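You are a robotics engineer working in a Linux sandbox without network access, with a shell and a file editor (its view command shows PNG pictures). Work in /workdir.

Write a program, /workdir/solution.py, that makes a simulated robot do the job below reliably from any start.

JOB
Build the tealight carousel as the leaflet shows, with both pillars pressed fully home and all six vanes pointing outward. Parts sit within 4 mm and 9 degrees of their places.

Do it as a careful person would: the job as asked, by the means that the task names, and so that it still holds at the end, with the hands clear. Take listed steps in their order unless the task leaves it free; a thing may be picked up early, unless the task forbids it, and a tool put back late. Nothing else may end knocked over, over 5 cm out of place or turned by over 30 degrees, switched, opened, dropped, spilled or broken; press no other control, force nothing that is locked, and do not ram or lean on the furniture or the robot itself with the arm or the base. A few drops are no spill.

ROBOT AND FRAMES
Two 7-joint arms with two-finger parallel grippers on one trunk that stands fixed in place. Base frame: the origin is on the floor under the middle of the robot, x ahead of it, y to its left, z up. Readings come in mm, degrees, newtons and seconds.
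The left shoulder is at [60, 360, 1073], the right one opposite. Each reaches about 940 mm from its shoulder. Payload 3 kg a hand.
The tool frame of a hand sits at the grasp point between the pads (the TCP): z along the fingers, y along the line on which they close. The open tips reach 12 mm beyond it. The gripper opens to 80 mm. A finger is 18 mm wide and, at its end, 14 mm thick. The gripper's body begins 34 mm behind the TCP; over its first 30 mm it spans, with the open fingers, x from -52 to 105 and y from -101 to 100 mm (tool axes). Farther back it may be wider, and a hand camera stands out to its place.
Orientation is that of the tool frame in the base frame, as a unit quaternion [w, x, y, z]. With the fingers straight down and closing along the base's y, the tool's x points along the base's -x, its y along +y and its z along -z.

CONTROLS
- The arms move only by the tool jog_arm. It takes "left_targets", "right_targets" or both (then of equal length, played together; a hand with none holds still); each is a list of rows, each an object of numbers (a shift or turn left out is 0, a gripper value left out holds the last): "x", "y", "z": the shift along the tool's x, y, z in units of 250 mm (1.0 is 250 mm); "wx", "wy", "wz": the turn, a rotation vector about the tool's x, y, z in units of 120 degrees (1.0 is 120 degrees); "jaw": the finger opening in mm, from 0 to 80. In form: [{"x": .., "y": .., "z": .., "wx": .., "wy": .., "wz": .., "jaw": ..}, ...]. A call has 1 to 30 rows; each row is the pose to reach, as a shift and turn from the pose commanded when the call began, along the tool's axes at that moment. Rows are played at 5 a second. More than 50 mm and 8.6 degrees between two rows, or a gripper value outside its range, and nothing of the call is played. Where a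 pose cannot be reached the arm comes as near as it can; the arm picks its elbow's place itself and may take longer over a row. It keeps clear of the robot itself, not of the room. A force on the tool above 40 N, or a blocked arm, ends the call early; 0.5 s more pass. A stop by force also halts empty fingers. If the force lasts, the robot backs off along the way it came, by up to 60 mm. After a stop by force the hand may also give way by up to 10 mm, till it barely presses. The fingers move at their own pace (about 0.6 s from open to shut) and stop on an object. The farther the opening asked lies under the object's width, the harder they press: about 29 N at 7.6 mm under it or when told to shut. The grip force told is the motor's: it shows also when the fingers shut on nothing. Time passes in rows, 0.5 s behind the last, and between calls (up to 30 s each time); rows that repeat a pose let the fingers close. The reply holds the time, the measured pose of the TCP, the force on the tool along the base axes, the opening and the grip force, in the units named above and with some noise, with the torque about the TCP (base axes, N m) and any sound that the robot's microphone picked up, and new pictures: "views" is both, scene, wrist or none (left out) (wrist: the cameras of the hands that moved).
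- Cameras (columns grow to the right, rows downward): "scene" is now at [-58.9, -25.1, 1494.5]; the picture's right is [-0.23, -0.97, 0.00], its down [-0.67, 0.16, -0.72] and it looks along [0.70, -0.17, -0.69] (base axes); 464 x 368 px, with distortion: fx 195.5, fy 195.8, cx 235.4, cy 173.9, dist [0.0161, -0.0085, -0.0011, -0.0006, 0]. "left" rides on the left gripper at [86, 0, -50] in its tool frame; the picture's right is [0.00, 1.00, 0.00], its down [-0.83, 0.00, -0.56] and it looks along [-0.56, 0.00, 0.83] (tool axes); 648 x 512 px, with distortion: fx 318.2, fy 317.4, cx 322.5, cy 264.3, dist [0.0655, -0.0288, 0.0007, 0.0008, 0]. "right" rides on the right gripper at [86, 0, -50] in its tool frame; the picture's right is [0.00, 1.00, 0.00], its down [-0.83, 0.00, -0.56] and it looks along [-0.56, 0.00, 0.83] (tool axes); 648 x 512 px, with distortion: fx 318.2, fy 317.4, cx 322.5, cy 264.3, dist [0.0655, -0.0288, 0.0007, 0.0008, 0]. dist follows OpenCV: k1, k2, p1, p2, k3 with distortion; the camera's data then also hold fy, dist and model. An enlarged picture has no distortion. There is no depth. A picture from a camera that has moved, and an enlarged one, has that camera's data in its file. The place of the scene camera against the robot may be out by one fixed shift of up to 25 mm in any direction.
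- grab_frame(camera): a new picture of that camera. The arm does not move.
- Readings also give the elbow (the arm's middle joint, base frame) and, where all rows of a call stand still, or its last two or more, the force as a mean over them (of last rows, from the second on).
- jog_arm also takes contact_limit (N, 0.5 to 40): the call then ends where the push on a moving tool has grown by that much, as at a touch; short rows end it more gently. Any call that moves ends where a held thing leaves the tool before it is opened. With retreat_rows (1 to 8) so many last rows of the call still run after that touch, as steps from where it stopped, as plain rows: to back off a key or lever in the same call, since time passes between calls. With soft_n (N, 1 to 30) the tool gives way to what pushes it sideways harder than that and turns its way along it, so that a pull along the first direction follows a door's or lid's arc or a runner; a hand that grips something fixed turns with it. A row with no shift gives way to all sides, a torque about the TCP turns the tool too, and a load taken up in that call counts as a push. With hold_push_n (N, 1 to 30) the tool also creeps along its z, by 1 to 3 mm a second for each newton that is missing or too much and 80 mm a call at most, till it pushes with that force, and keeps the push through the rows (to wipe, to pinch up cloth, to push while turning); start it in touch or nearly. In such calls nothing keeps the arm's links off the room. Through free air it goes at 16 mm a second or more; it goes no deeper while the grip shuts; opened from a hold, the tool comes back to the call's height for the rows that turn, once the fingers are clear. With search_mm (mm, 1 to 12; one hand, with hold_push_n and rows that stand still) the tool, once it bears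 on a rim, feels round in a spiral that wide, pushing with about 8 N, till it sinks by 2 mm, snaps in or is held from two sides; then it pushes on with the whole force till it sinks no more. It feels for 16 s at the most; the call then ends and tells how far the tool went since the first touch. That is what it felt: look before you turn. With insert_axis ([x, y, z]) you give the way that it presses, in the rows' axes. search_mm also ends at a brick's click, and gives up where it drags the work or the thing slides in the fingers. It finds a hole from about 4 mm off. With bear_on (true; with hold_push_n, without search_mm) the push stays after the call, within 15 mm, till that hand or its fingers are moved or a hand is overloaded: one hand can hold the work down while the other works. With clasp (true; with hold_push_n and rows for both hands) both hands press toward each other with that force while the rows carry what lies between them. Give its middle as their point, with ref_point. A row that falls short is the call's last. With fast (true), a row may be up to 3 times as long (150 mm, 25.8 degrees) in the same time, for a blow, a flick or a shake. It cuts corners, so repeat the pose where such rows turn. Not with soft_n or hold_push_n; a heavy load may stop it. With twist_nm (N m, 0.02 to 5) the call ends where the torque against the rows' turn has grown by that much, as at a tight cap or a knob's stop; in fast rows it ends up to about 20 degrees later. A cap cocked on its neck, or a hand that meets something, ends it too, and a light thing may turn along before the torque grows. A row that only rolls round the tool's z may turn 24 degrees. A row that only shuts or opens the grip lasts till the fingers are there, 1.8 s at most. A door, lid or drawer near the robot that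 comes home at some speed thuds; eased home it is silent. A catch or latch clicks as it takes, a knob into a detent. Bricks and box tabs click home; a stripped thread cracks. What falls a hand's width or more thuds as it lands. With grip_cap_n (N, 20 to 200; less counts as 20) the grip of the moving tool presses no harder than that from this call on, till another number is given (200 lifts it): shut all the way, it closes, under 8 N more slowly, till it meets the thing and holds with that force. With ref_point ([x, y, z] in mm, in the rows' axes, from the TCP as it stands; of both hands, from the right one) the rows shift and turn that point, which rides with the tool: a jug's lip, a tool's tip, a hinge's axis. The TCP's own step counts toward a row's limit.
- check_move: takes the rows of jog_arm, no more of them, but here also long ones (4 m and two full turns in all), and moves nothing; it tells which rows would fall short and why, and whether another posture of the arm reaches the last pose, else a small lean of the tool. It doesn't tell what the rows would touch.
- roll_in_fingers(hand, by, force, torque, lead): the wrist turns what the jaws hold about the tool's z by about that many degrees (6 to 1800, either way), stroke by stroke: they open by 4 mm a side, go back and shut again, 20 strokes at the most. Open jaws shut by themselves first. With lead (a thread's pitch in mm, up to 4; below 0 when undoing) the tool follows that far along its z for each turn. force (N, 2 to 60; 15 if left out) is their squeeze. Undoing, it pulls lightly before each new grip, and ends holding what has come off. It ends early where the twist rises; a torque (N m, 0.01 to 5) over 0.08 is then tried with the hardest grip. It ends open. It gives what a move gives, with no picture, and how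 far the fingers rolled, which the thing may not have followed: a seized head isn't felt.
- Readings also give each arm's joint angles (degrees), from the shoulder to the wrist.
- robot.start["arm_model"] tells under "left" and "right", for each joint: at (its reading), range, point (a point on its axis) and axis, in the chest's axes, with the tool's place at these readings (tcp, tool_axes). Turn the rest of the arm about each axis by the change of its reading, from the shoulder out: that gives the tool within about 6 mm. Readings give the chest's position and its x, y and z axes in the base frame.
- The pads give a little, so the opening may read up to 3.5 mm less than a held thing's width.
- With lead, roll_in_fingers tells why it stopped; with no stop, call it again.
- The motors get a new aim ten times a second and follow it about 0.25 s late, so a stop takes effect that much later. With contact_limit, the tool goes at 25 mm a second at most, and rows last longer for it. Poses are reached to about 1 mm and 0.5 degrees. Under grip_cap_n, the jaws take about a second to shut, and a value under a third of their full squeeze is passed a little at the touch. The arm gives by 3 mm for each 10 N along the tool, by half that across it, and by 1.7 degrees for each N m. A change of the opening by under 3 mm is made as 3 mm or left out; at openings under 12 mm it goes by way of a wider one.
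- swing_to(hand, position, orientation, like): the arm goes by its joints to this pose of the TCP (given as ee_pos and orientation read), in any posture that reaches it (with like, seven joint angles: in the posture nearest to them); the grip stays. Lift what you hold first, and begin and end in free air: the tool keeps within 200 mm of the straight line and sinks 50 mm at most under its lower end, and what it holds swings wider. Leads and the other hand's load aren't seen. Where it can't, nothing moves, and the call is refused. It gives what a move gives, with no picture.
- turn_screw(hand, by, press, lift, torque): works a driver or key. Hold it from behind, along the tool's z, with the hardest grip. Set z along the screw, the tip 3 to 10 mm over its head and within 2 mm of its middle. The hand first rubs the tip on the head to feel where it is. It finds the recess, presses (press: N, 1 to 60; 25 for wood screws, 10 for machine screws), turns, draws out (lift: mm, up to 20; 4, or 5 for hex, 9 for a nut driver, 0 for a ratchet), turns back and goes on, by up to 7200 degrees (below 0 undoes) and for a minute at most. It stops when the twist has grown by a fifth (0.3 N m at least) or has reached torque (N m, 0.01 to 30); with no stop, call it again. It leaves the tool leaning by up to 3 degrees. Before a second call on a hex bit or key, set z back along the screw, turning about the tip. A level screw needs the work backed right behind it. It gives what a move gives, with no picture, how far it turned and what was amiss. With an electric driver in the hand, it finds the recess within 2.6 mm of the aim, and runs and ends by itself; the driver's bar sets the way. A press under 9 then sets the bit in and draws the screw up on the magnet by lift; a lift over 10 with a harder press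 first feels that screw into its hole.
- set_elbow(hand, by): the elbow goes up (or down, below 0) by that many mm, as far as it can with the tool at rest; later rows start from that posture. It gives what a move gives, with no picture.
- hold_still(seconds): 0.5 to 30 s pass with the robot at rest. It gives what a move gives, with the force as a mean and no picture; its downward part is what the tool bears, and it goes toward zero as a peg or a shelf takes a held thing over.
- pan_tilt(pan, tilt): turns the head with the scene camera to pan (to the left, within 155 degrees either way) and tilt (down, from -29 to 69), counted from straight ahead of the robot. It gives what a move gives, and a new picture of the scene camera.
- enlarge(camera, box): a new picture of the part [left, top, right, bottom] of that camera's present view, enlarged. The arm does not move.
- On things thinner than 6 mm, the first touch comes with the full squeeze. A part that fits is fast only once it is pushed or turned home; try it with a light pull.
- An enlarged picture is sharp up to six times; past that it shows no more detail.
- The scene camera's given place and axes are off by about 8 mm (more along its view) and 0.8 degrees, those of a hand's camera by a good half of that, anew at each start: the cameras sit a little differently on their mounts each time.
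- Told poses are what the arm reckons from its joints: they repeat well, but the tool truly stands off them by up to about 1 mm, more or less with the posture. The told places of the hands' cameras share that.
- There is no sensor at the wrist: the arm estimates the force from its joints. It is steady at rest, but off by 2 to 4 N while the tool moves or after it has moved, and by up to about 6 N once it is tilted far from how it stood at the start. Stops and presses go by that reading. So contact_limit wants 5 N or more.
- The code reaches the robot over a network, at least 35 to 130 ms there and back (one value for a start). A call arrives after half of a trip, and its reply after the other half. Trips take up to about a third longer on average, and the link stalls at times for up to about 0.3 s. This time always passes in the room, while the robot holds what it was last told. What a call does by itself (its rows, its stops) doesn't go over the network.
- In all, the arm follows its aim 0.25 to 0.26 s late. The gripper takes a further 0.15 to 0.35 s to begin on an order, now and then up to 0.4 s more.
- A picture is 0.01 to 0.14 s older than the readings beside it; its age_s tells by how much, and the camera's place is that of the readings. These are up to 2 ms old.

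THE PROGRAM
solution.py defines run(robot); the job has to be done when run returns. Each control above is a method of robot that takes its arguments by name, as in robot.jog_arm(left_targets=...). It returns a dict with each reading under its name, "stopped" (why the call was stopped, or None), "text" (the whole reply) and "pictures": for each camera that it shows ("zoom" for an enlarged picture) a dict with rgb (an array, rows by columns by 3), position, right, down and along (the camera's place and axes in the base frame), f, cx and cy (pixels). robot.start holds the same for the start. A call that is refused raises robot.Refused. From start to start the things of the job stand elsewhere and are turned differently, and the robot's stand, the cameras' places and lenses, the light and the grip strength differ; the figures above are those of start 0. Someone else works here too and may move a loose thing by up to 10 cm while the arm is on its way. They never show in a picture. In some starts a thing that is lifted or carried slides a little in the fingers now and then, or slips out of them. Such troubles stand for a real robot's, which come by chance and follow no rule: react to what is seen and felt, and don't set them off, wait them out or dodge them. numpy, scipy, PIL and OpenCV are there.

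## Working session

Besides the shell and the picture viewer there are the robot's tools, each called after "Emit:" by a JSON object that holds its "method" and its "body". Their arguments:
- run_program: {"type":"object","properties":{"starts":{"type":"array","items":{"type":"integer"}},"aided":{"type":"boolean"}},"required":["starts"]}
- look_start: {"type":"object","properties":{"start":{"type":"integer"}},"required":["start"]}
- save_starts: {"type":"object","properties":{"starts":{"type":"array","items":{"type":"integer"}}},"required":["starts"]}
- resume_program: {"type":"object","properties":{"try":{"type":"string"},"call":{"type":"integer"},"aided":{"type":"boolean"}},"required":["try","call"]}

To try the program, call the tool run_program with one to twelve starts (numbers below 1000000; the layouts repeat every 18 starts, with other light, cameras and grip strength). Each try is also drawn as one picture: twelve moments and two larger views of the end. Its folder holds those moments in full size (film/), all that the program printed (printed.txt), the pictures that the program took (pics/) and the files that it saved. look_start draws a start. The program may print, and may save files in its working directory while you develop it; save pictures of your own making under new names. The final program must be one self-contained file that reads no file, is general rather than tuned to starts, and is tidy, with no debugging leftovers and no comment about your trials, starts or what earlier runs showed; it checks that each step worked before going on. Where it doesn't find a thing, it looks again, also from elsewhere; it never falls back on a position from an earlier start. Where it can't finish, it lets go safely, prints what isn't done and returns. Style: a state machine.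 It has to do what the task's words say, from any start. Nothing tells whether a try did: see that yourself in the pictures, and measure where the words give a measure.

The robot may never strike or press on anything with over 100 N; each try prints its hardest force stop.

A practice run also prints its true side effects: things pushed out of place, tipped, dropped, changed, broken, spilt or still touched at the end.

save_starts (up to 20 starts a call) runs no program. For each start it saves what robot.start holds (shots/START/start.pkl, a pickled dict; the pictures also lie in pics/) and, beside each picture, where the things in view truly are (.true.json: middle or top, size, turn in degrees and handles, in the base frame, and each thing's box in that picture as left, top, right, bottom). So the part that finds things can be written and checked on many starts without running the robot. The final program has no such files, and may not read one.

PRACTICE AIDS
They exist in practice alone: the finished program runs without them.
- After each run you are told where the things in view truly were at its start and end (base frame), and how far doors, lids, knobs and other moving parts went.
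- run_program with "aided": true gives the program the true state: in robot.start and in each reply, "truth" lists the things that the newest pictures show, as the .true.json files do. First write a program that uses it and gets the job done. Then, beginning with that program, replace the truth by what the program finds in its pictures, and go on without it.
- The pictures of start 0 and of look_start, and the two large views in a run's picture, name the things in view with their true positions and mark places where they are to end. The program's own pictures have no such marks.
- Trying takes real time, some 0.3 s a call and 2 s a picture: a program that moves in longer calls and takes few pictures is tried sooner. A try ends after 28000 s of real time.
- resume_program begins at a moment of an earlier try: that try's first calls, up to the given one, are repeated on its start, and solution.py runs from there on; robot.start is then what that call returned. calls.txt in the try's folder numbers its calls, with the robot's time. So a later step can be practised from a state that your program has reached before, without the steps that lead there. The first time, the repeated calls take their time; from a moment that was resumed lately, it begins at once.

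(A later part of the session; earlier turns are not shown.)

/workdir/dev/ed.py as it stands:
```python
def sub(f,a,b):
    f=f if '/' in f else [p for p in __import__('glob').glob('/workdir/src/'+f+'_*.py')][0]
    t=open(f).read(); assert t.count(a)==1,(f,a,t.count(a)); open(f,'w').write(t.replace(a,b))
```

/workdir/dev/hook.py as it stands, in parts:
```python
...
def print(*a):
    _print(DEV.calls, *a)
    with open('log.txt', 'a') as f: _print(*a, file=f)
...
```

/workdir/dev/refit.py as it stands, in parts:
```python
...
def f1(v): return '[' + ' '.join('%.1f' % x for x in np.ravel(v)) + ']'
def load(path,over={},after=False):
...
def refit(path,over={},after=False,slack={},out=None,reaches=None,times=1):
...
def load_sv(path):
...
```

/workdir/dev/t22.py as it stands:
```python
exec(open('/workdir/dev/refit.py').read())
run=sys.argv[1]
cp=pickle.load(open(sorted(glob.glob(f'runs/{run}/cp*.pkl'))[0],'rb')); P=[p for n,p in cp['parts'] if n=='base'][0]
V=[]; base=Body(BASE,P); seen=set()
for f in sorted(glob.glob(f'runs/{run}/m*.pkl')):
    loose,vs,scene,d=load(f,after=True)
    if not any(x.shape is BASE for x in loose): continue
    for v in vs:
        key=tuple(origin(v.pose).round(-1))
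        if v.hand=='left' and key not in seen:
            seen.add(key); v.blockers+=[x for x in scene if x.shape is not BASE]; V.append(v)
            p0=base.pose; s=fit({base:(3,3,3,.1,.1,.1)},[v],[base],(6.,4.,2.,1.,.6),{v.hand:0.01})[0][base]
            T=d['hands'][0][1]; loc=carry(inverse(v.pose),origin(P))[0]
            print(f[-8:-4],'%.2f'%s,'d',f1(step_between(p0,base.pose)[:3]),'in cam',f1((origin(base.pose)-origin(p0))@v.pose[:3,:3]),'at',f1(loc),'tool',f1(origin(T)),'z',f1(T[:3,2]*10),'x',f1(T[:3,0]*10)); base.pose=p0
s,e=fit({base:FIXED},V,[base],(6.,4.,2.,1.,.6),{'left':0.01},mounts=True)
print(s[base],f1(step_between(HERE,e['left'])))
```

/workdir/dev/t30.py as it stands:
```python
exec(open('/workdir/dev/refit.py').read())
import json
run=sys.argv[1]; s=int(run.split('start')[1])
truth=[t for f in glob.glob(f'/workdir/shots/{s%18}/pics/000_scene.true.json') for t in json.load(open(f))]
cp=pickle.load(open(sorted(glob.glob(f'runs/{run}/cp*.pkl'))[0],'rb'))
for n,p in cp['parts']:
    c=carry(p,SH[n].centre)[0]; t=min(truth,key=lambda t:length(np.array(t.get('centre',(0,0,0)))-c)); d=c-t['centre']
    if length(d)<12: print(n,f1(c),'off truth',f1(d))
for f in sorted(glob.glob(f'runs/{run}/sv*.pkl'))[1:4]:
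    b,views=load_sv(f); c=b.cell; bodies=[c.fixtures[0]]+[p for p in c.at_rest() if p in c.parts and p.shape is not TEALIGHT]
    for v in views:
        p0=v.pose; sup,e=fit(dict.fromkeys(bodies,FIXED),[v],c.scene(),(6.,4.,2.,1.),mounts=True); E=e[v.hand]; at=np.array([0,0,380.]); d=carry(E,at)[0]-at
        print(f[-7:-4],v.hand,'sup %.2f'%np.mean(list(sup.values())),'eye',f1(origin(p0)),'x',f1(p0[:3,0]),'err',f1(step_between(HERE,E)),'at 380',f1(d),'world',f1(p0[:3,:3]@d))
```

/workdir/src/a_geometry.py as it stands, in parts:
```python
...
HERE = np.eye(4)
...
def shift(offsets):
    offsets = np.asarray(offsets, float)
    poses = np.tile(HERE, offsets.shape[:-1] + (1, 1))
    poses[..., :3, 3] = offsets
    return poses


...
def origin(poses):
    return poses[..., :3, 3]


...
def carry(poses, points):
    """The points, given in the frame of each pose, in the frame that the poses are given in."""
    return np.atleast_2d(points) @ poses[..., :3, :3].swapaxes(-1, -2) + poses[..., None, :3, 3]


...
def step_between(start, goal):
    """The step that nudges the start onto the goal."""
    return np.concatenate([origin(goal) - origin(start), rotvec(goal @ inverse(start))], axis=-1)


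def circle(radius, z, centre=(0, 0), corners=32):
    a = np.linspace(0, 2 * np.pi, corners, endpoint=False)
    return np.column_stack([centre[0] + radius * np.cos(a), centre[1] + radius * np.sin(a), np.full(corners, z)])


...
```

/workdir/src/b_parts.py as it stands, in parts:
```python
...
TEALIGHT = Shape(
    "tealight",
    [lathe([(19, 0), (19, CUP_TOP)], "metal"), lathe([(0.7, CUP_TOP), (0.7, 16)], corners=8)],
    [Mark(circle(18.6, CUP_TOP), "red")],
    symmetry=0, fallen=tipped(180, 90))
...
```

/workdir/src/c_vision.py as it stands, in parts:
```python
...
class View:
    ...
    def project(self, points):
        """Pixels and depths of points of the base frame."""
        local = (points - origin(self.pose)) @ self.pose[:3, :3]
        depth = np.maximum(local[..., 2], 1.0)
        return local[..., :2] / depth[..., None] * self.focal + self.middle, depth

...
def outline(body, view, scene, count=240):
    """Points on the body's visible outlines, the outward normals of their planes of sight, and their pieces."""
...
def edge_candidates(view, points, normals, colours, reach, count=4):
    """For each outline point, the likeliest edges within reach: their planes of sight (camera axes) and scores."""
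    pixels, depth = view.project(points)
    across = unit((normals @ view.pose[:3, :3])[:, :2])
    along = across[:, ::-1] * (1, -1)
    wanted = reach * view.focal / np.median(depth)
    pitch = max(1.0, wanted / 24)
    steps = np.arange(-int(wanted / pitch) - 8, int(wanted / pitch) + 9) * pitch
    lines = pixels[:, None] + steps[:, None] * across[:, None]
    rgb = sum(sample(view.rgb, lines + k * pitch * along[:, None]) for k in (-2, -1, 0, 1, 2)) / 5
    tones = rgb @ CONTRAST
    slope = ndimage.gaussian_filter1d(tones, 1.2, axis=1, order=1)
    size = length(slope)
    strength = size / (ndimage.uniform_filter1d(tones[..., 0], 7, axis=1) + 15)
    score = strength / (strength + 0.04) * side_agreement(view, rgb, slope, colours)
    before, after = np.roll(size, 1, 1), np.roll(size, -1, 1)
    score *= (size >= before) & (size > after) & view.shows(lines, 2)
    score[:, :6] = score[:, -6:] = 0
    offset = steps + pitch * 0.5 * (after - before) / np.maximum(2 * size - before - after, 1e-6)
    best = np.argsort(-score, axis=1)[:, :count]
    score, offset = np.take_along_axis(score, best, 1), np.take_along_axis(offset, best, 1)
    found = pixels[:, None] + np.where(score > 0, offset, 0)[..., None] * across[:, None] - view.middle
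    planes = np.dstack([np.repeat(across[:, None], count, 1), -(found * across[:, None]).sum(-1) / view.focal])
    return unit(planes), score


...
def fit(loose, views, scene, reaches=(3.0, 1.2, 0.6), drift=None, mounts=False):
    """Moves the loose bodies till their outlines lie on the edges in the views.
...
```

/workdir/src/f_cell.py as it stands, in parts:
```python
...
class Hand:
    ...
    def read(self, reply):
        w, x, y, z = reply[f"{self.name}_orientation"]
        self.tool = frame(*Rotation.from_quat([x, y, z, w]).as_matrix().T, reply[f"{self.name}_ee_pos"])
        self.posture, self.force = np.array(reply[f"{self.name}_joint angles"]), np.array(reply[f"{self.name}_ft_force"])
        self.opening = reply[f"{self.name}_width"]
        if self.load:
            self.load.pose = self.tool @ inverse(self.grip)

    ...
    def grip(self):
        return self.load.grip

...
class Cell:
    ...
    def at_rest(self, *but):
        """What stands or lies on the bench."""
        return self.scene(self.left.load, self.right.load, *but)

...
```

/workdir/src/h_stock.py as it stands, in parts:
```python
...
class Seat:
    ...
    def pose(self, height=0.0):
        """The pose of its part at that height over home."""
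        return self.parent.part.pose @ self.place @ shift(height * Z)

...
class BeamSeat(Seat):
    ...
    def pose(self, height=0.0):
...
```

```bash
cd /workdir && sed -i "s/for t in json.load(open(f))\]/for t in json.load(open(f))['things']]/" dev/t30.py && python3 dev/t30.py 022_start12
```

```text
base [823.3 -162.3 755.6] off truth [0.3 -0.3 0.6]
beam [589.7 -196.1 745.2] off truth [0.7 -0.1 0.2]
turntable [931.3 140.0 831.6] off truth [1.3 0.0 -1.4]
hub [662.5 108.0 759.2] off truth [0.5 0.0 -0.8]
tealight [580.8 137.7 747.4] off truth [0.8 0.7 -0.6]
tealight [769.6 -23.1 748.3] off truth [0.6 -0.1 0.3]
tealight [668.3 -124.9 749.0] off truth [0.3 0.1 1.0]
tealight [625.5 -18.1 748.3] off truth [0.5 -0.1 0.3]
finial [728.9 -296.9 753.5] off truth [-0.1 0.1 0.5]
finial [616.6 -524.3 753.6] off truth [-0.4 0.7 0.6]
tree [609.8 40.9 771.7] off truth [0.8 -0.1 -0.3]
tree [777.7 67.4 771.4] off truth [0.7 0.4 -0.6]
vane [672.1 -403.2 764.3] off truth [0.1 -0.2 0.3]
vane [724.1 -403.3 764.2] off truth [0.1 -0.3 0.2]
vane [620.2 -403.0 764.7] off truth [0.2 0.0 0.7]
vane [571.8 -281.0 750.7] off truth [0.8 -0.0 0.7]
099 left sup 0.76 eye [545.4 196.5 1098.3] x [0.4 0.9 0.0] err [0.0 -0.2 -0.1 -0.0 0.0 -0.0] at 380 [0.2 -0.1 -0.1] world [-0.1 0.3 0.0]
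099 right sup 0.86 eye [541.8 -184.1 1096.2] x [-0.3 0.9 0.0] err [0.1 -0.1 0.1 -0.0 -0.0 -0.0] at 380 [0.0 0.0 0.1] world [0.1 0.0 -0.1]
099 right sup 0.83 eye [562.1 -365.2 1096.4] x [-0.1 1.0 0.0] err [0.5 0.4 -0.1 0.0 -0.1 0.0] at 380 [0.1 0.3 -0.1] world [0.1 0.1 0.3]
099 left sup 0.77 eye [577.7 -17.3 1098.5] x [-0.3 0.9 -0.0] err [-0.3 -2.4 -0.9 -0.5 0.1 0.0] at 380 [0.2 0.6 -0.9] world [-0.1 0.2 1.1]
099 left sup 0.75 eye [849.5 166.3 1118.9] x [0.1 -1.0 0.0] err [2.0 0.1 -0.2 0.0 -0.3 -0.1] at 380 [-0.0 0.1 -0.2] world [-0.1 0.0 0.2]
099 left sup 0.83 eye [751.8 221.4 1098.5] x [1.0 0.3 0.0] err [-1.6 1.0 0.3 0.2 0.1 0.1] at 380 [-0.8 -0.3 0.3] world [-0.8 -0.2 -0.4]
099 right sup 0.72 eye [668.8 -425.2 1087.1] x [0.1 1.0 0.0] err [-0.1 0.5 -0.3 0.0 0.0 0.1] at 380 [0.1 0.2 -0.3] world [-0.0 0.1 0.3]
099 right sup 0.76 eye [739.4 -278.6 1096.8] x [0.9 0.4 0.0] err [0.0 1.2 -0.1 0.1 -0.0 0.0] at 380 [0.0 0.4 -0.1] world [0.1 -0.2 0.4]
099 right sup 0.79 eye [739.9 -268.9 1096.5] x [-1.0 0.2 0.0] err [-0.2 0.6 0.2 0.1 0.0 0.0] at 380 [0.1 0.1 0.2] world [-0.1 0.2 -0.1]
160 left sup 0.73 eye [585.5 119.8 1098.6] x [-0.4 0.9 0.0] err [0.0 -1.3 -0.5 -0.2 0.1 -0.1] at 380 [0.4 0.2 -0.5] world [-0.2 0.4 0.5]
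160 right sup 0.87 eye [536.0 -193.9 1096.7] x [-0.0 1.0 0.0] err [0.3 -0.1 0.2 -0.0 -0.0 -0.1] at 380 [0.0 0.1 0.2] world [0.2 0.0 -0.1]
160 right sup 0.82 eye [526.1 -405.1 1096.5] x [-0.0 1.0 0.0] err [0.0 0.1 -0.1 0.0 0.0 -0.0] at 380 [0.1 -0.0 -0.1] world [-0.1 0.1 0.1]
160 left sup 0.78 eye [529.0 2.6 1098.6] x [-0.2 1.0 0.0] err [-0.5 -1.2 -0.6 -0.3 0.1 -0.0] at 380 [0.4 0.6 -0.6] world [0.0 0.4 0.9]
160 left sup 0.74 eye [859.5 155.7 1118.8] x [-0.1 -1.0 0.0] err [1.5 -0.7 -0.0 -0.1 -0.2 -0.1] at 380 [-0.0 0.2 -0.1] world [-0.2 0.0 0.1]
160 left sup 0.82 eye [741.0 208.5 1098.4] x [0.9 0.4 -0.0] err [-1.5 1.1 0.0 0.2 0.1 0.1] at 380 [-0.8 -0.0 0.0] world [-0.8 -0.3 -0.0]
160 right sup 0.78 eye [685.8 -423.6 1086.4] x [-0.4 0.9 0.0] err [0.3 0.1 -0.2 0.0 -0.0 0.1] at 380 [0.0 -0.1 -0.2] world [-0.2 -0.0 0.1]
160 right sup 0.78 eye [729.7 -242.2 1096.4] x [0.9 0.4 0.0] err [0.1 1.6 0.2 0.2 0.0 -0.0] at 380 [0.3 0.4 0.2] world [0.4 -0.3 0.1]
160 right sup 0.77 eye [765.2 -246.3 1096.5] x [-1.0 -0.2 0.0] err [-0.7 0.5 -0.2 0.1 0.1 0.1] at 380 [0.2 -0.0 -0.2] world [-0.2 -0.2 0.2]
302 left sup 0.78 eye [575.2 220.4 1098.1] x [0.4 0.9 0.0] err [-0.2 -0.2 -0.3 -0.0 0.1 -0.0] at 380 [0.2 -0.2 -0.3] world [-0.3 0.3 0.2]
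302 right sup 0.89 eye [520.3 -186.6 1096.6] x [0.1 1.0 0.0] err [0.2 -0.7 0.4 -0.1 -0.0 -0.0] at 380 [-0.0 -0.1 0.4] world [0.2 -0.0 -0.4]
302 right sup 0.82 eye [529.9 -356.4 1096.7] x [0.0 1.0 0.0] err [0.4 -0.2 -0.3 -0.0 -0.0 -0.0] at 380 [0.1 0.1 -0.3] world [-0.1 0.1 0.3]
302 left sup 0.75 eye [580.2 -35.7 1098.4] x [-0.3 0.9 0.0] err [-0.6 -2.2 -1.3 -0.5 0.1 0.0] at 380 [-0.1 1.0 -1.3] world [0.1 -0.1 1.6]
302 left sup 0.76 eye [866.2 171.3 1119.4] x [0.3 -1.0 -0.0] err [3.0 0.1 0.4 -0.0 -0.4 -0.1] at 380 [0.4 0.3 0.4] world [-0.3 -0.5 -0.3]
302 left sup 0.85 eye [754.2 211.3 1098.1] x [1.0 0.2 0.0] err [-0.9 1.7 0.1 0.3 0.1 0.1] at 380 [-0.5 -0.1 0.1] world [-0.5 -0.1 -0.1]
302 right sup 0.78 eye [701.3 -430.3 1086.4] x [-0.4 0.9 0.0] err [0.2 -0.4 -0.1 -0.0 -0.0 0.0] at 380 [-0.1 -0.3 -0.1] world [-0.2 -0.2 -0.1]
302 right sup 0.77 eye [809.8 -259.3 1097.4] x [0.9 -0.3 0.0] err [0.5 -1.5 -0.2 -0.3 -0.0 -0.0] at 380 [0.5 0.2 -0.2] world [0.4 -0.2 0.3]
302 right sup 0.76 eye [746.0 -280.7 1096.5] x [-1.0 0.1 0.0] err [-0.2 0.7 -0.3 0.1 0.0 -0.0] at 380 [0.1 0.0 -0.3] world [-0.1 -0.1 0.2]
```

```bash
cd /workdir && python3 dev/t22.py 022_start12; grep -h "sag" runs/022_start{6,7,10}/log.txt | head -20
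```

```text
m003 0.85 d [-1.1 0.3 0.1] in cam [0.1 0.5 -1.0] at [-4.0 -95.3 405.8] tool [506.1 -39.6 799.2] z [9.6 -2.7 -0.2] x [1.4 4.5 8.8]
m019 0.82 d [-0.1 0.4 0.1] in cam [0.2 -0.1 -0.4] at [-71.1 -56.4 418.2] tool [719.8 115.8 930.3] z [3.8 -5.2 -7.7] x [-4.0 6.5 -6.4]
m026 0.83 d [-0.0 0.5 0.2] in cam [0.4 0.2 -0.2] at [64.9 -37.6 372.1] tool [559.3 -122.2 875.9] z [6.6 -3.4 -6.7] x [-7.1 0.2 -7.0]
m031 0.89 d [0.1 0.3 0.8] in cam [0.1 0.7 -0.5] at [-8.5 -102.5 381.3] tool [724.1 38.6 981.0] z [2.4 -5.2 -8.2] x [-6.4 5.4 -5.4]
m040 0.80 d [-0.3 0.0 -0.3] in cam [-0.2 -0.4 -0.0] at [-22.8 -97.7 310.2] tool [779.2 12.8 937.5] z [2.4 -6.0 -7.7] x [-4.6 6.3 -6.3]
m046 0.86 d [0.2 0.1 -0.1] in cam [0.2 0.0 0.0] at [-6.5 -76.7 315.9] tool [820.0 27.4 922.0] z [-0.3 -6.5 -7.6] x [-6.7 5.8 -4.7]
m047 0.82 d [0.2 -0.2 -0.4] in cam [0.2 -0.2 0.4] at [-6.6 -76.7 316.0] tool [820.0 27.5 921.9] z [-0.3 -6.5 -7.6] x [-6.7 5.8 -4.7]
m050 0.84 d [0.2 -0.2 -0.4] in cam [0.2 -0.1 0.4] at [-6.5 -76.7 316.0] tool [819.9 27.5 922.0] z [-0.3 -6.5 -7.6] x [-6.7 5.8 -4.7]
m052 0.77 d [0.3 -0.2 -0.4] in cam [0.3 -0.1 0.5] at [-6.6 -76.7 315.9] tool [820.0 27.4 921.9] z [-0.3 -6.5 -7.6] x [-6.7 5.8 -4.7]
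m056 0.83 d [0.4 0.2 0.1] in cam [0.3 0.4 0.0] at [4.9 -120.3 278.3] tool [820.0 28.7 909.3] z [1.0 -8.0 -5.9] x [-7.6 3.2 -5.7]
m067 0.53 d [1.0 0.0 0.9] in cam [0.5 1.1 0.7] at [0.1 -194.5 136.5] tool [820.8 -160.5 983.3] z [6.1 -3.7 -7.1] x [-6.1 3.5 -7.1]
m068 0.37 d [-0.0 0.1 -0.1] in cam [0.1 -0.1 -0.0] at [-2.2 -173.9 130.6] tool [823.6 -161.5 961.9] z [6.1 -3.6 -7.1] x [-6.1 3.6 -7.0]
m079 0.43 d [-0.1 0.0 -0.1] in cam [0.0 -0.1 -0.1] at [-1.6 -174.5 127.7] tool [822.2 -161.8 962.0] z [6.2 -3.6 -7.0] x [-6.0 3.5 -7.2]
0.7860222379534574 [0.5 1.1 -0.8 0.2 -0.1 -0.2]
 44   94s    sag left [-0.9 -0.9 -4.4 -0.1 0.1 -0.3] [-0.3 -0.2 -4.4]
 70  129s    sag left [3.0 -1.3 -1.1 0.0 -0.2 -0.7] [1.8 -1.4 -1.1]
510  793s    sag left [2.6 -1.1 -1.1 -0.1 -0.2 -0.2] [1.7 -0.8 -1.1]
548  862s    sag left [-1.9 2.0 -0.4 0.0 0.0 -0.0] [-1.7 1.8 -0.4]
603  948s    sag left [1.4 -1.0 -3.4 -0.1 -0.2 -0.0] [0.5 -0.7 -3.4]
658 1037s    sag left [-0.6 -2.7 -2.5 -0.3 0.0 -0.1] [-0.3 -1.3 -2.5]
685 1077s    sag left [-0.4 -2.2 -2.4 -0.2 0.0 -0.1] [-0.4 -1.0 -2.4]
743 1174s    sag left [-2.2 0.8 -1.3 0.0 0.2 0.0] [-1.4 0.7 -1.3]
772 1221s    sag left [1.5 -1.1 -2.0 0.0 -0.3 0.1] [0.2 -1.2 -2.0]
 61  128s    sag left [0.4 0.5 -2.8 -0.1 -0.0 -0.1] [0.3 0.8 -2.8]
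 90  169s    sag left [0.8 -3.7 -1.9 -0.4 0.1 -0.1] [1.1 -1.7 -1.9]
250  395s    sag left [-0.8 -3.8 -1.7 -0.5 0.2 0.3] [0.3 -1.1 -1.7]
705 1112s    sag left [1.1 -1.0 -2.6 -0.1 -0.0 0.1] [0.8 -0.4 -2.6]
731 1145s    sag left [1.3 -1.4 -1.9 -0.0 -0.1 0.0] [0.7 -1.2 -2.0]
 42   93s    sag left [-1.1 -1.6 -2.7 -0.4 0.1 -0.2] [-0.5 0.5 -2.7]
 75  142s    sag left [-1.5 -2.6 -2.8 -0.2 0.1 -0.5] [-0.9 -1.6 -2.8]
100  182s    sag left [1.7 -1.6 -2.9 -0.1 -0.1 -0.5] [0.9 -1.0 -2.9]
337  556s    sag left [-0.8 -1.6 -2.0 -0.0 0.0 -0.4] [-0.6 -1.5 -2.0]
357  586s    sag left [-3.1 -1.4 -1.4 0.0 0.4 -0.4] [-0.8 -1.4 -1.4]
697 1145s    sag left [-1.7 -1.0 -2.1 -0.1 0.2 -0.0] [-0.8 -0.5 -2.1]
```

```bash
cd /workdir && python3 - <<'E'
exec(open('/workdir/dev/ed.py').read())
sub('c','''    strength = size / (''','''    grain = 1.5 * np.median(size)
    strength = np.maximum(size - grain, 0) / (''')
E
cat > dev/t31.py <<'E'
exec(open('/workdir/dev/refit.py').read())
for f in sys.argv[1:]:
    loose,views,scene,d=load(f'/workdir/runs/{f}.pkl'); B=list(loose)[0]; p0=B.pose; res=[]
    for dx,dy in itertools.product((-5,-2.5,0,2.5,5),repeat=2):
        B.pose=shift((dx,dy,0))@p0; dr=dict(d['drift']); dr[views[-1].hand]=3.0
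        s=fit({B:np.multiply(loose[B],2)},views,scene,(4.,1.5,.8),dr)[0][B]; res.append((s,step_between(p0,B.pose),step_between(views[-1].pose,views[-1].fitted)))
    print(f,'start %.2f'%res[12][0],f1(res[12][1]))
    for r in sorted(res,key=lambda r:-r[0])[:4]: print('   %.2f'%r[0],f1(r[1]),f1(r[2]))
E
python3 dev/t31.py 022_start12/m067 022_start12/m079 022_start12/m019 022_start12/m040
```

```text
022_start12/m067 start 0.77 [0.1 -0.1 -0.1 0.1 -0.0 -0.0]
   0.81 [1.7 -0.0 -0.0 0.1 -0.0 -0.1] [1.3 0.1 1.1 -0.2 0.1 -0.1]
   0.80 [1.6 -1.4 -0.1 0.0 -0.0 -0.1] [1.2 -1.1 1.0 -0.2 0.1 -0.1]
   0.79 [2.6 1.4 -0.1 0.1 -0.0 -0.2] [2.0 1.3 1.1 -0.2 0.0 -0.1]
   0.79 [1.8 1.3 -0.0 0.1 -0.0 -0.1] [1.4 1.2 1.2 -0.2 0.1 -0.1]
022_start12/m079 start 0.66 [0.0 0.1 -0.0 0.0 0.0 0.0]
   0.69 [-0.2 -2.3 -0.1 -0.0 0.0 0.0] [0.4 -2.4 0.9 0.0 -0.1 -0.1]
   0.69 [1.0 2.9 -0.1 0.0 0.0 -0.0] [1.4 2.4 1.0 0.0 -0.1 -0.1]
   0.69 [0.9 1.5 -0.1 0.0 0.0 -0.0] [1.3 1.2 0.9 0.0 -0.1 -0.1]
   0.68 [0.9 0.2 -0.1 0.0 0.0 -0.0] [1.2 -0.1 0.9 0.0 -0.1 -0.1]
022_start12/m019 start 0.88 [0.1 1.0 0.1 -0.0 -0.0 -0.2]
   0.89 [-0.3 1.3 0.2 -0.0 -0.0 -0.4] [0.9 -0.7 0.8 0.1 0.0 -0.1]
   0.89 [-0.1 1.2 0.2 -0.0 -0.0 -0.3] [1.0 -0.9 0.8 0.2 0.0 -0.0]
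   0.89 [-0.1 1.0 0.2 -0.0 -0.0 -0.2] [0.9 -1.0 0.9 0.1 0.0 -0.0]
   0.89 [-0.3 0.7 0.3 -0.0 -0.0 -0.0] [0.5 -1.1 0.9 0.1 0.1 -0.0]
022_start12/m040 start 0.87 [0.1 0.6 -0.0 0.0 -0.0 -0.3]
   0.89 [-0.1 0.3 0.1 0.0 -0.0 -0.2] [0.0 -0.1 0.2 -0.0 0.0 0.0]
   0.89 [-0.1 0.5 0.1 0.0 -0.0 -0.2] [0.1 -0.0 0.1 -0.0 0.0 0.0]
   0.88 [-0.0 0.6 0.1 0.0 -0.0 -0.4] [0.2 0.1 0.1 -0.0 -0.0 0.0]
   0.88 [-0.3 0.6 0.2 0.0 -0.0 -0.4] [0.1 0.0 0.2 -0.1 0.0 -0.0]
```

```bash
cd /workdir && python3 - <<'E'
import pickle,numpy as np,glob
for s in range(18):
    st=pickle.load(open(f'/workdir/shots/{s}/start.pkl','rb'))
    print(s,[(st['pictures'][h]['f'],st['pictures'][h]['cx'],st['pictures'][h]['cy'],list(st['pictures'][h].get('dist',[]))[:2]) for h in ('left','right','scene')]) if s in(0,1,2,12) else 0
E
cat > dev/t32.py <<'E'
exec(open('/workdir/dev/refit.py').read())
run=sys.argv[1]; b,views=load_sv(sorted(glob.glob(f'runs/{run}/sv*.pkl'))[1]); c=b.cell
bodies=[c.fixtures[0]]+[p for p in c.at_rest() if p in c.parts]; P={x:x.pose for x in bodies}
print([(v.hand,v.focal,v.middle,v.size) for v in views[:2]])
for hand in ('left','right'):
    V=[v for v in views if v.hand==hand]; f0=V[0].focal
    for k in (0.97,0.98,0.99,1,1.01,1.02,1.03):
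        for x in bodies: x.pose=P[x]
        for v in V: v.focal=f0*k
        sup,e=fit({x:(2,2,1,1,1,1) for x in bodies},V,c.scene(),(8.,5.,3.,2.,1.,1.),mounts=True)
        print(hand,k,'%.3f'%np.mean(list(sup.values())),f1(step_between(HERE,e[hand])))
E
python3 dev/t32.py 022_start12 & python3 dev/t32.py 022_start7 > /tmp/b.txt; wait; cat /tmp/b.txt
```

```text
0 [(318.2, 322.5, 264.3, [np.float64(0.0655), np.float64(-0.0288)]), (318.2, 322.5, 264.3, [np.float64(0.0655), np.float64(-0.0288)]), (195.5, 235.4, 173.9, [np.float64(0.0161), np.float64(-0.0085)])]
1 [(318.2, 322.5, 264.3, [np.float64(0.0655), np.float64(-0.0288)]), (318.2, 322.5, 264.3, [np.float64(0.0655), np.float64(-0.0288)]), (231.3, 235.4, 173.9, [np.float64(0.0161), np.float64(-0.0085)])]
2 [(318.2, 322.5, 264.3, [np.float64(0.0655), np.float64(-0.0288)]), (318.2, 322.5, 264.3, [np.float64(0.0655), np.float64(-0.0288)]), (204.3, 235.4, 173.9, [np.float64(0.0161), np.float64(-0.0085)])]
12 [(318.2, 322.5, 264.3, [np.float64(0.0655), np.float64(-0.0288)]), (318.2, 322.5, 264.3, [np.float64(0.0655), np.float64(-0.0288)]), (223.3, 235.4, 173.9, [np.float64(0.0161), np.float64(-0.0085)])]
[('left', 327.0, array([323.3, 265.4]), array([648, 513])), ('right', 327.0, array([323.3, 265.4]), array([648, 513]))]
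left 0.97 0.756 [-0.4 3.1 10.4 0.5 0.0 -0.1]
left 0.98 0.774 [-0.1 2.1 6.8 0.3 0.0 -0.1]
left 0.99 0.794 [0.4 1.2 3.4 0.2 -0.1 -0.1]
left 1 0.798 [0.6 0.4 -0.2 0.0 -0.1 -0.1]
left 1.01 0.793 [0.7 -0.2 -3.8 -0.1 -0.1 -0.1]
left 1.02 0.783 [0.9 -0.8 -7.6 -0.2 -0.1 -0.0]
left 1.03 0.775 [1.1 -1.4 -11.3 -0.3 -0.2 -0.0]
right 0.97 0.855 [0.8 2.5 10.4 0.4 -0.1 -0.0]
right 0.98 0.866 [0.8 1.9 6.7 0.3 -0.1 -0.0]
right 0.99 0.867 [0.5 1.3 3.2 0.2 -0.1 -0.0]
right 1 0.870 [0.3 0.5 -0.2 0.0 -0.0 0.0]
right 1.01 0.871 [0.2 -0.2 -3.7 -0.1 -0.0 0.0]
right 1.02 0.871 [0.2 -0.8 -7.3 -0.2 -0.0 0.0]
right 1.03 0.867 [0.2 -1.4 -11.0 -0.3 0.0 0.0]
[('left', 327.0, array([323.3, 265.4]), array([648, 513])), ('right', 327.0, array([323.3, 265.4]), array([648, 513]))]
left 0.97 0.796 [-1.0 3.3 10.7 0.4 0.1 -0.1]
left 0.98 0.803 [-0.5 2.0 7.0 0.3 0.1 -0.1]
left 0.99 0.806 [-0.2 0.9 3.2 0.1 0.0 -0.0]
left 1 0.804 [0.2 -0.1 -0.4 -0.1 -0.0 -0.0]
left 1.01 0.805 [0.5 -1.2 -4.0 -0.2 -0.1 0.0]
left 1.02 0.803 [0.9 -2.3 -7.6 -0.4 -0.1 0.0]
left 1.03 0.798 [1.4 -3.5 -11.2 -0.5 -0.2 0.0]
right 0.97 0.823 [0.3 -1.3 8.4 -0.3 -0.2 0.1]
right 0.98 0.844 [0.4 -1.6 5.2 -0.3 -0.2 0.1]
right 0.99 0.873 [0.2 -1.6 2.2 -0.3 -0.1 0.1]
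right 1 0.872 [0.2 -0.5 -0.6 -0.2 -0.1 0.1]
right 1.01 0.871 [0.4 0.8 -3.5 0.0 -0.1 0.1]
right 1.02 0.866 [0.3 2.2 -6.5 0.2 -0.1 0.1]
right 1.03 0.833 [0.3 2.7 -9.4 0.3 -0.1 0.0]
```

```bash
cd /workdir && cat > dev/t33.py <<'E'
exec(open('/workdir/dev/refit.py').read())
loose,views,scene,d=load('/workdir/runs/022_start12/m067.pkl',after=True); B,T=list(loose)
v=views[0]; teal=[x for x in scene if x.shape is TEALIGHT]
print(v.focal,v.middle,v.size,f1(origin(v.pose)),f1(origin(B.pose)),f1(origin(T.pose)),T.grip.round(2))
def show(v,bodies):
    im=np.clip(v.rgb[...,::-1]*1.2,0,255).astype('u1'); k=3; im=cv2.resize(im,None,fx=k,fy=k,interpolation=cv2.INTER_CUBIC)
    for b in bodies:
        pts=outline(b,v,scene,400)[0]
        if len(pts):
            for x,y in (v.project(carry(b.pose,pts))[0]+.5)*k-.5: cv2.circle(im,(int(x),int(y)),1,(255,255,0),-1)
    return im[::-1,::-1]
a=show(v,[B,T]+teal)[1000:,330:1600]
cv2.imwrite('/workdir/dev/mont.png',a)
E
python3 dev/t33.py
```

```text
329.5 [326.  267.4] [648 513] [740.2 -111.5 957.0] [825.1 -162.2 740.4] [822.6 -162.1 790.0] [[ -0.6  -0.5   0.6  -2. ]
 [ -0.4   0.9   0.3  -1.4]
 [ -0.7  -0.   -0.7 193.7]
 [  0.    0.    0.    1. ]]
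```

View /workdir/dev/mont.png

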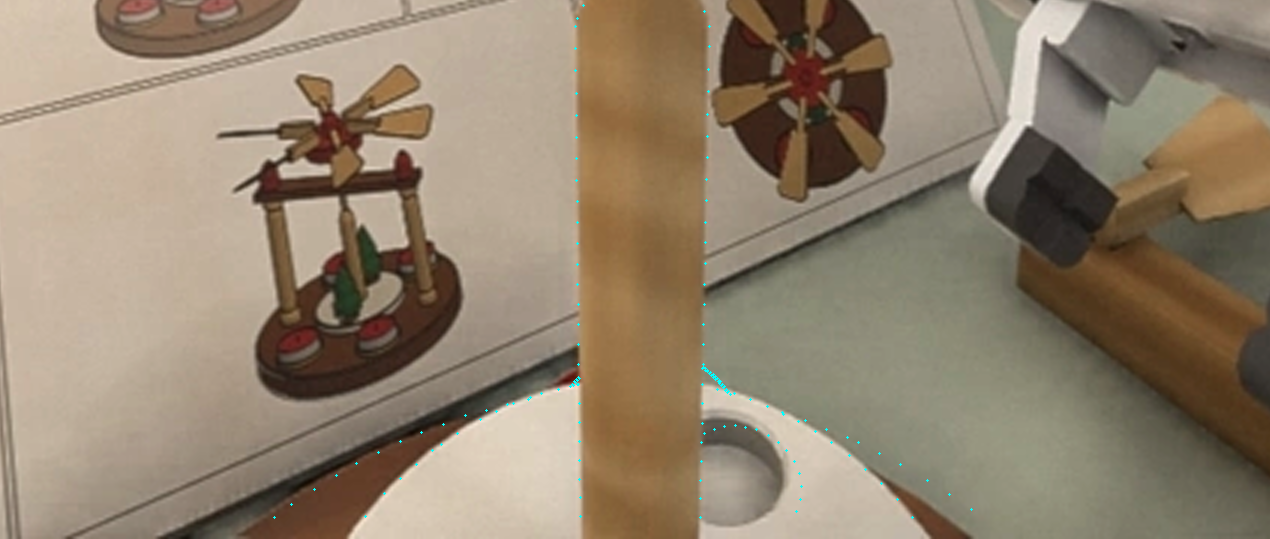

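```bash
cd /workdir && cat > dev/t34.py <<'E'
exec(open('/workdir/dev/refit.py').read())
for m in ('m067','m071','m079'):
  loose,views,scene,d=load(f'/workdir/runs/022_start12/{m}.pkl',after=True); B,T=list(loose); T.grip=None
  teal=[x for x in scene if x.shape is TEALIGHT]
  for v in views:
    print(m,v.hand,'eye',f1(origin(v.pose)),'along',f1(v.pose[:3,2]*10),'right',f1(v.pose[:3,0]*10))
    for body in [B,T]+teal:
        p0=body.pose; res=[]
        if len(outline(body,v,scene)[0])<20: continue
        for dx,dy in itertools.product((-10,0,10),repeat=2):
            body.pose=shift((dx,dy,0))@p0
            s=fit({body:(10,10,.5 if body is not T else 3,.1,.1,1)},[v],scene,(8.,4.,1.5,.8),{v.hand:.01})[0][body]; res.append((s,step_between(p0,body.pose)))
        body.pose=p0; r=max(res,key=lambda r:r[0]); print('   ',body.shape.name,'%.2f'%r[0],f1(r[1]))
E
python3 dev/t34.py
```

```text
m067 left eye [740.2 -111.5 957.0] along [8.4 -5.0 -1.9] right [5.1 8.6 -0.1]
    turntable 0.89 [0.8 -0.5 -0.6 -0.0 0.0 0.0]
    tealight 0.66 [-15.1 -6.2 -0.0 0.0 0.0 0.0]
m067 right eye [783.8 -353.1 819.1] along [2.3 9.6 -1.9] right [-9.3 2.7 2.4]
    base 0.83 [-1.8 -1.0 -0.1 0.0 0.0 -0.1]
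    turntable 0.80 [-3.1 -5.5 -0.8 -0.0 -0.0 0.0]
    tealight 0.90 [-1.9 -0.3 -0.1 0.0 -0.0 0.0]
    tealight 0.86 [-1.3 1.6 0.0 0.0 -0.0 -0.0]
    tealight 0.74 [-1.4 0.9 0.0 0.0 -0.0 -0.0]
    tealight 0.80 [1.7 5.9 0.2 0.0 -0.0 -0.0]
m071 left eye [743.9 -112.7 936.3] along [8.4 -5.0 -1.9] right [5.1 8.6 -0.0]
    base 0.66 [-0.4 6.1 0.0 0.0 -0.0 -0.0]
    turntable 0.89 [0.7 -0.4 -0.6 0.0 0.0 0.0]
    tealight 0.73 [-0.2 6.8 0.0 0.0 -0.0 0.0]
    tealight 0.92 [-0.9 6.6 0.0 -0.0 -0.0 -0.0]
m071 right eye [783.8 -353.0 819.1] along [2.3 9.6 -1.9] right [-9.3 2.7 2.4]
    base 0.75 [-2.0 -1.0 -0.2 0.0 0.0 0.0]
    turntable 0.92 [-3.5 -7.1 0.4 0.0 -0.0 0.0]
    tealight 0.81 [-2.7 -1.3 -0.1 0.0 -0.0 0.0]
    tealight 0.85 [-1.3 0.0 0.0 0.0 -0.0 -0.0]
    tealight 0.76 [-1.4 -0.7 0.1 0.0 -0.0 -0.0]
    tealight 0.73 [1.5 6.7 -0.0 0.0 -0.0 -0.0]
m079 left eye [741.9 -113.1 934.4] along [8.5 -5.0 -1.8] right [5.1 8.6 0.0]
    base 0.69 [0.7 6.0 0.0 -0.0 -0.0 -0.0]
    turntable 0.89 [0.5 -0.2 -0.1 0.0 -0.0 0.0]
    tealight 0.79 [1.5 6.2 0.0 0.0 -0.0 0.0]
    tealight 0.91 [0.4 6.2 0.0 -0.0 -0.0 0.0]
m079 right eye [786.5 -339.2 817.7] along [2.2 9.7 -0.7] right [-9.8 2.2 -0.0]
    base 0.62 [-1.5 -1.6 -0.1 0.0 -0.0 -0.1]
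    turntable 0.93 [-3.0 -6.5 -0.1 0.0 0.0 0.0]
    tealight 0.90 [-1.5 -0.4 -0.1 0.0 -0.0 -0.0]
    tealight 0.84 [-1.2 0.7 0.2 -0.0 -0.0 0.0]
    tealight 0.88 [-1.3 0.1 0.0 0.0 -0.0 -0.0]
    tealight 0.69 [0.7 4.0 -0.1 0.0 -0.0 -0.0]
```

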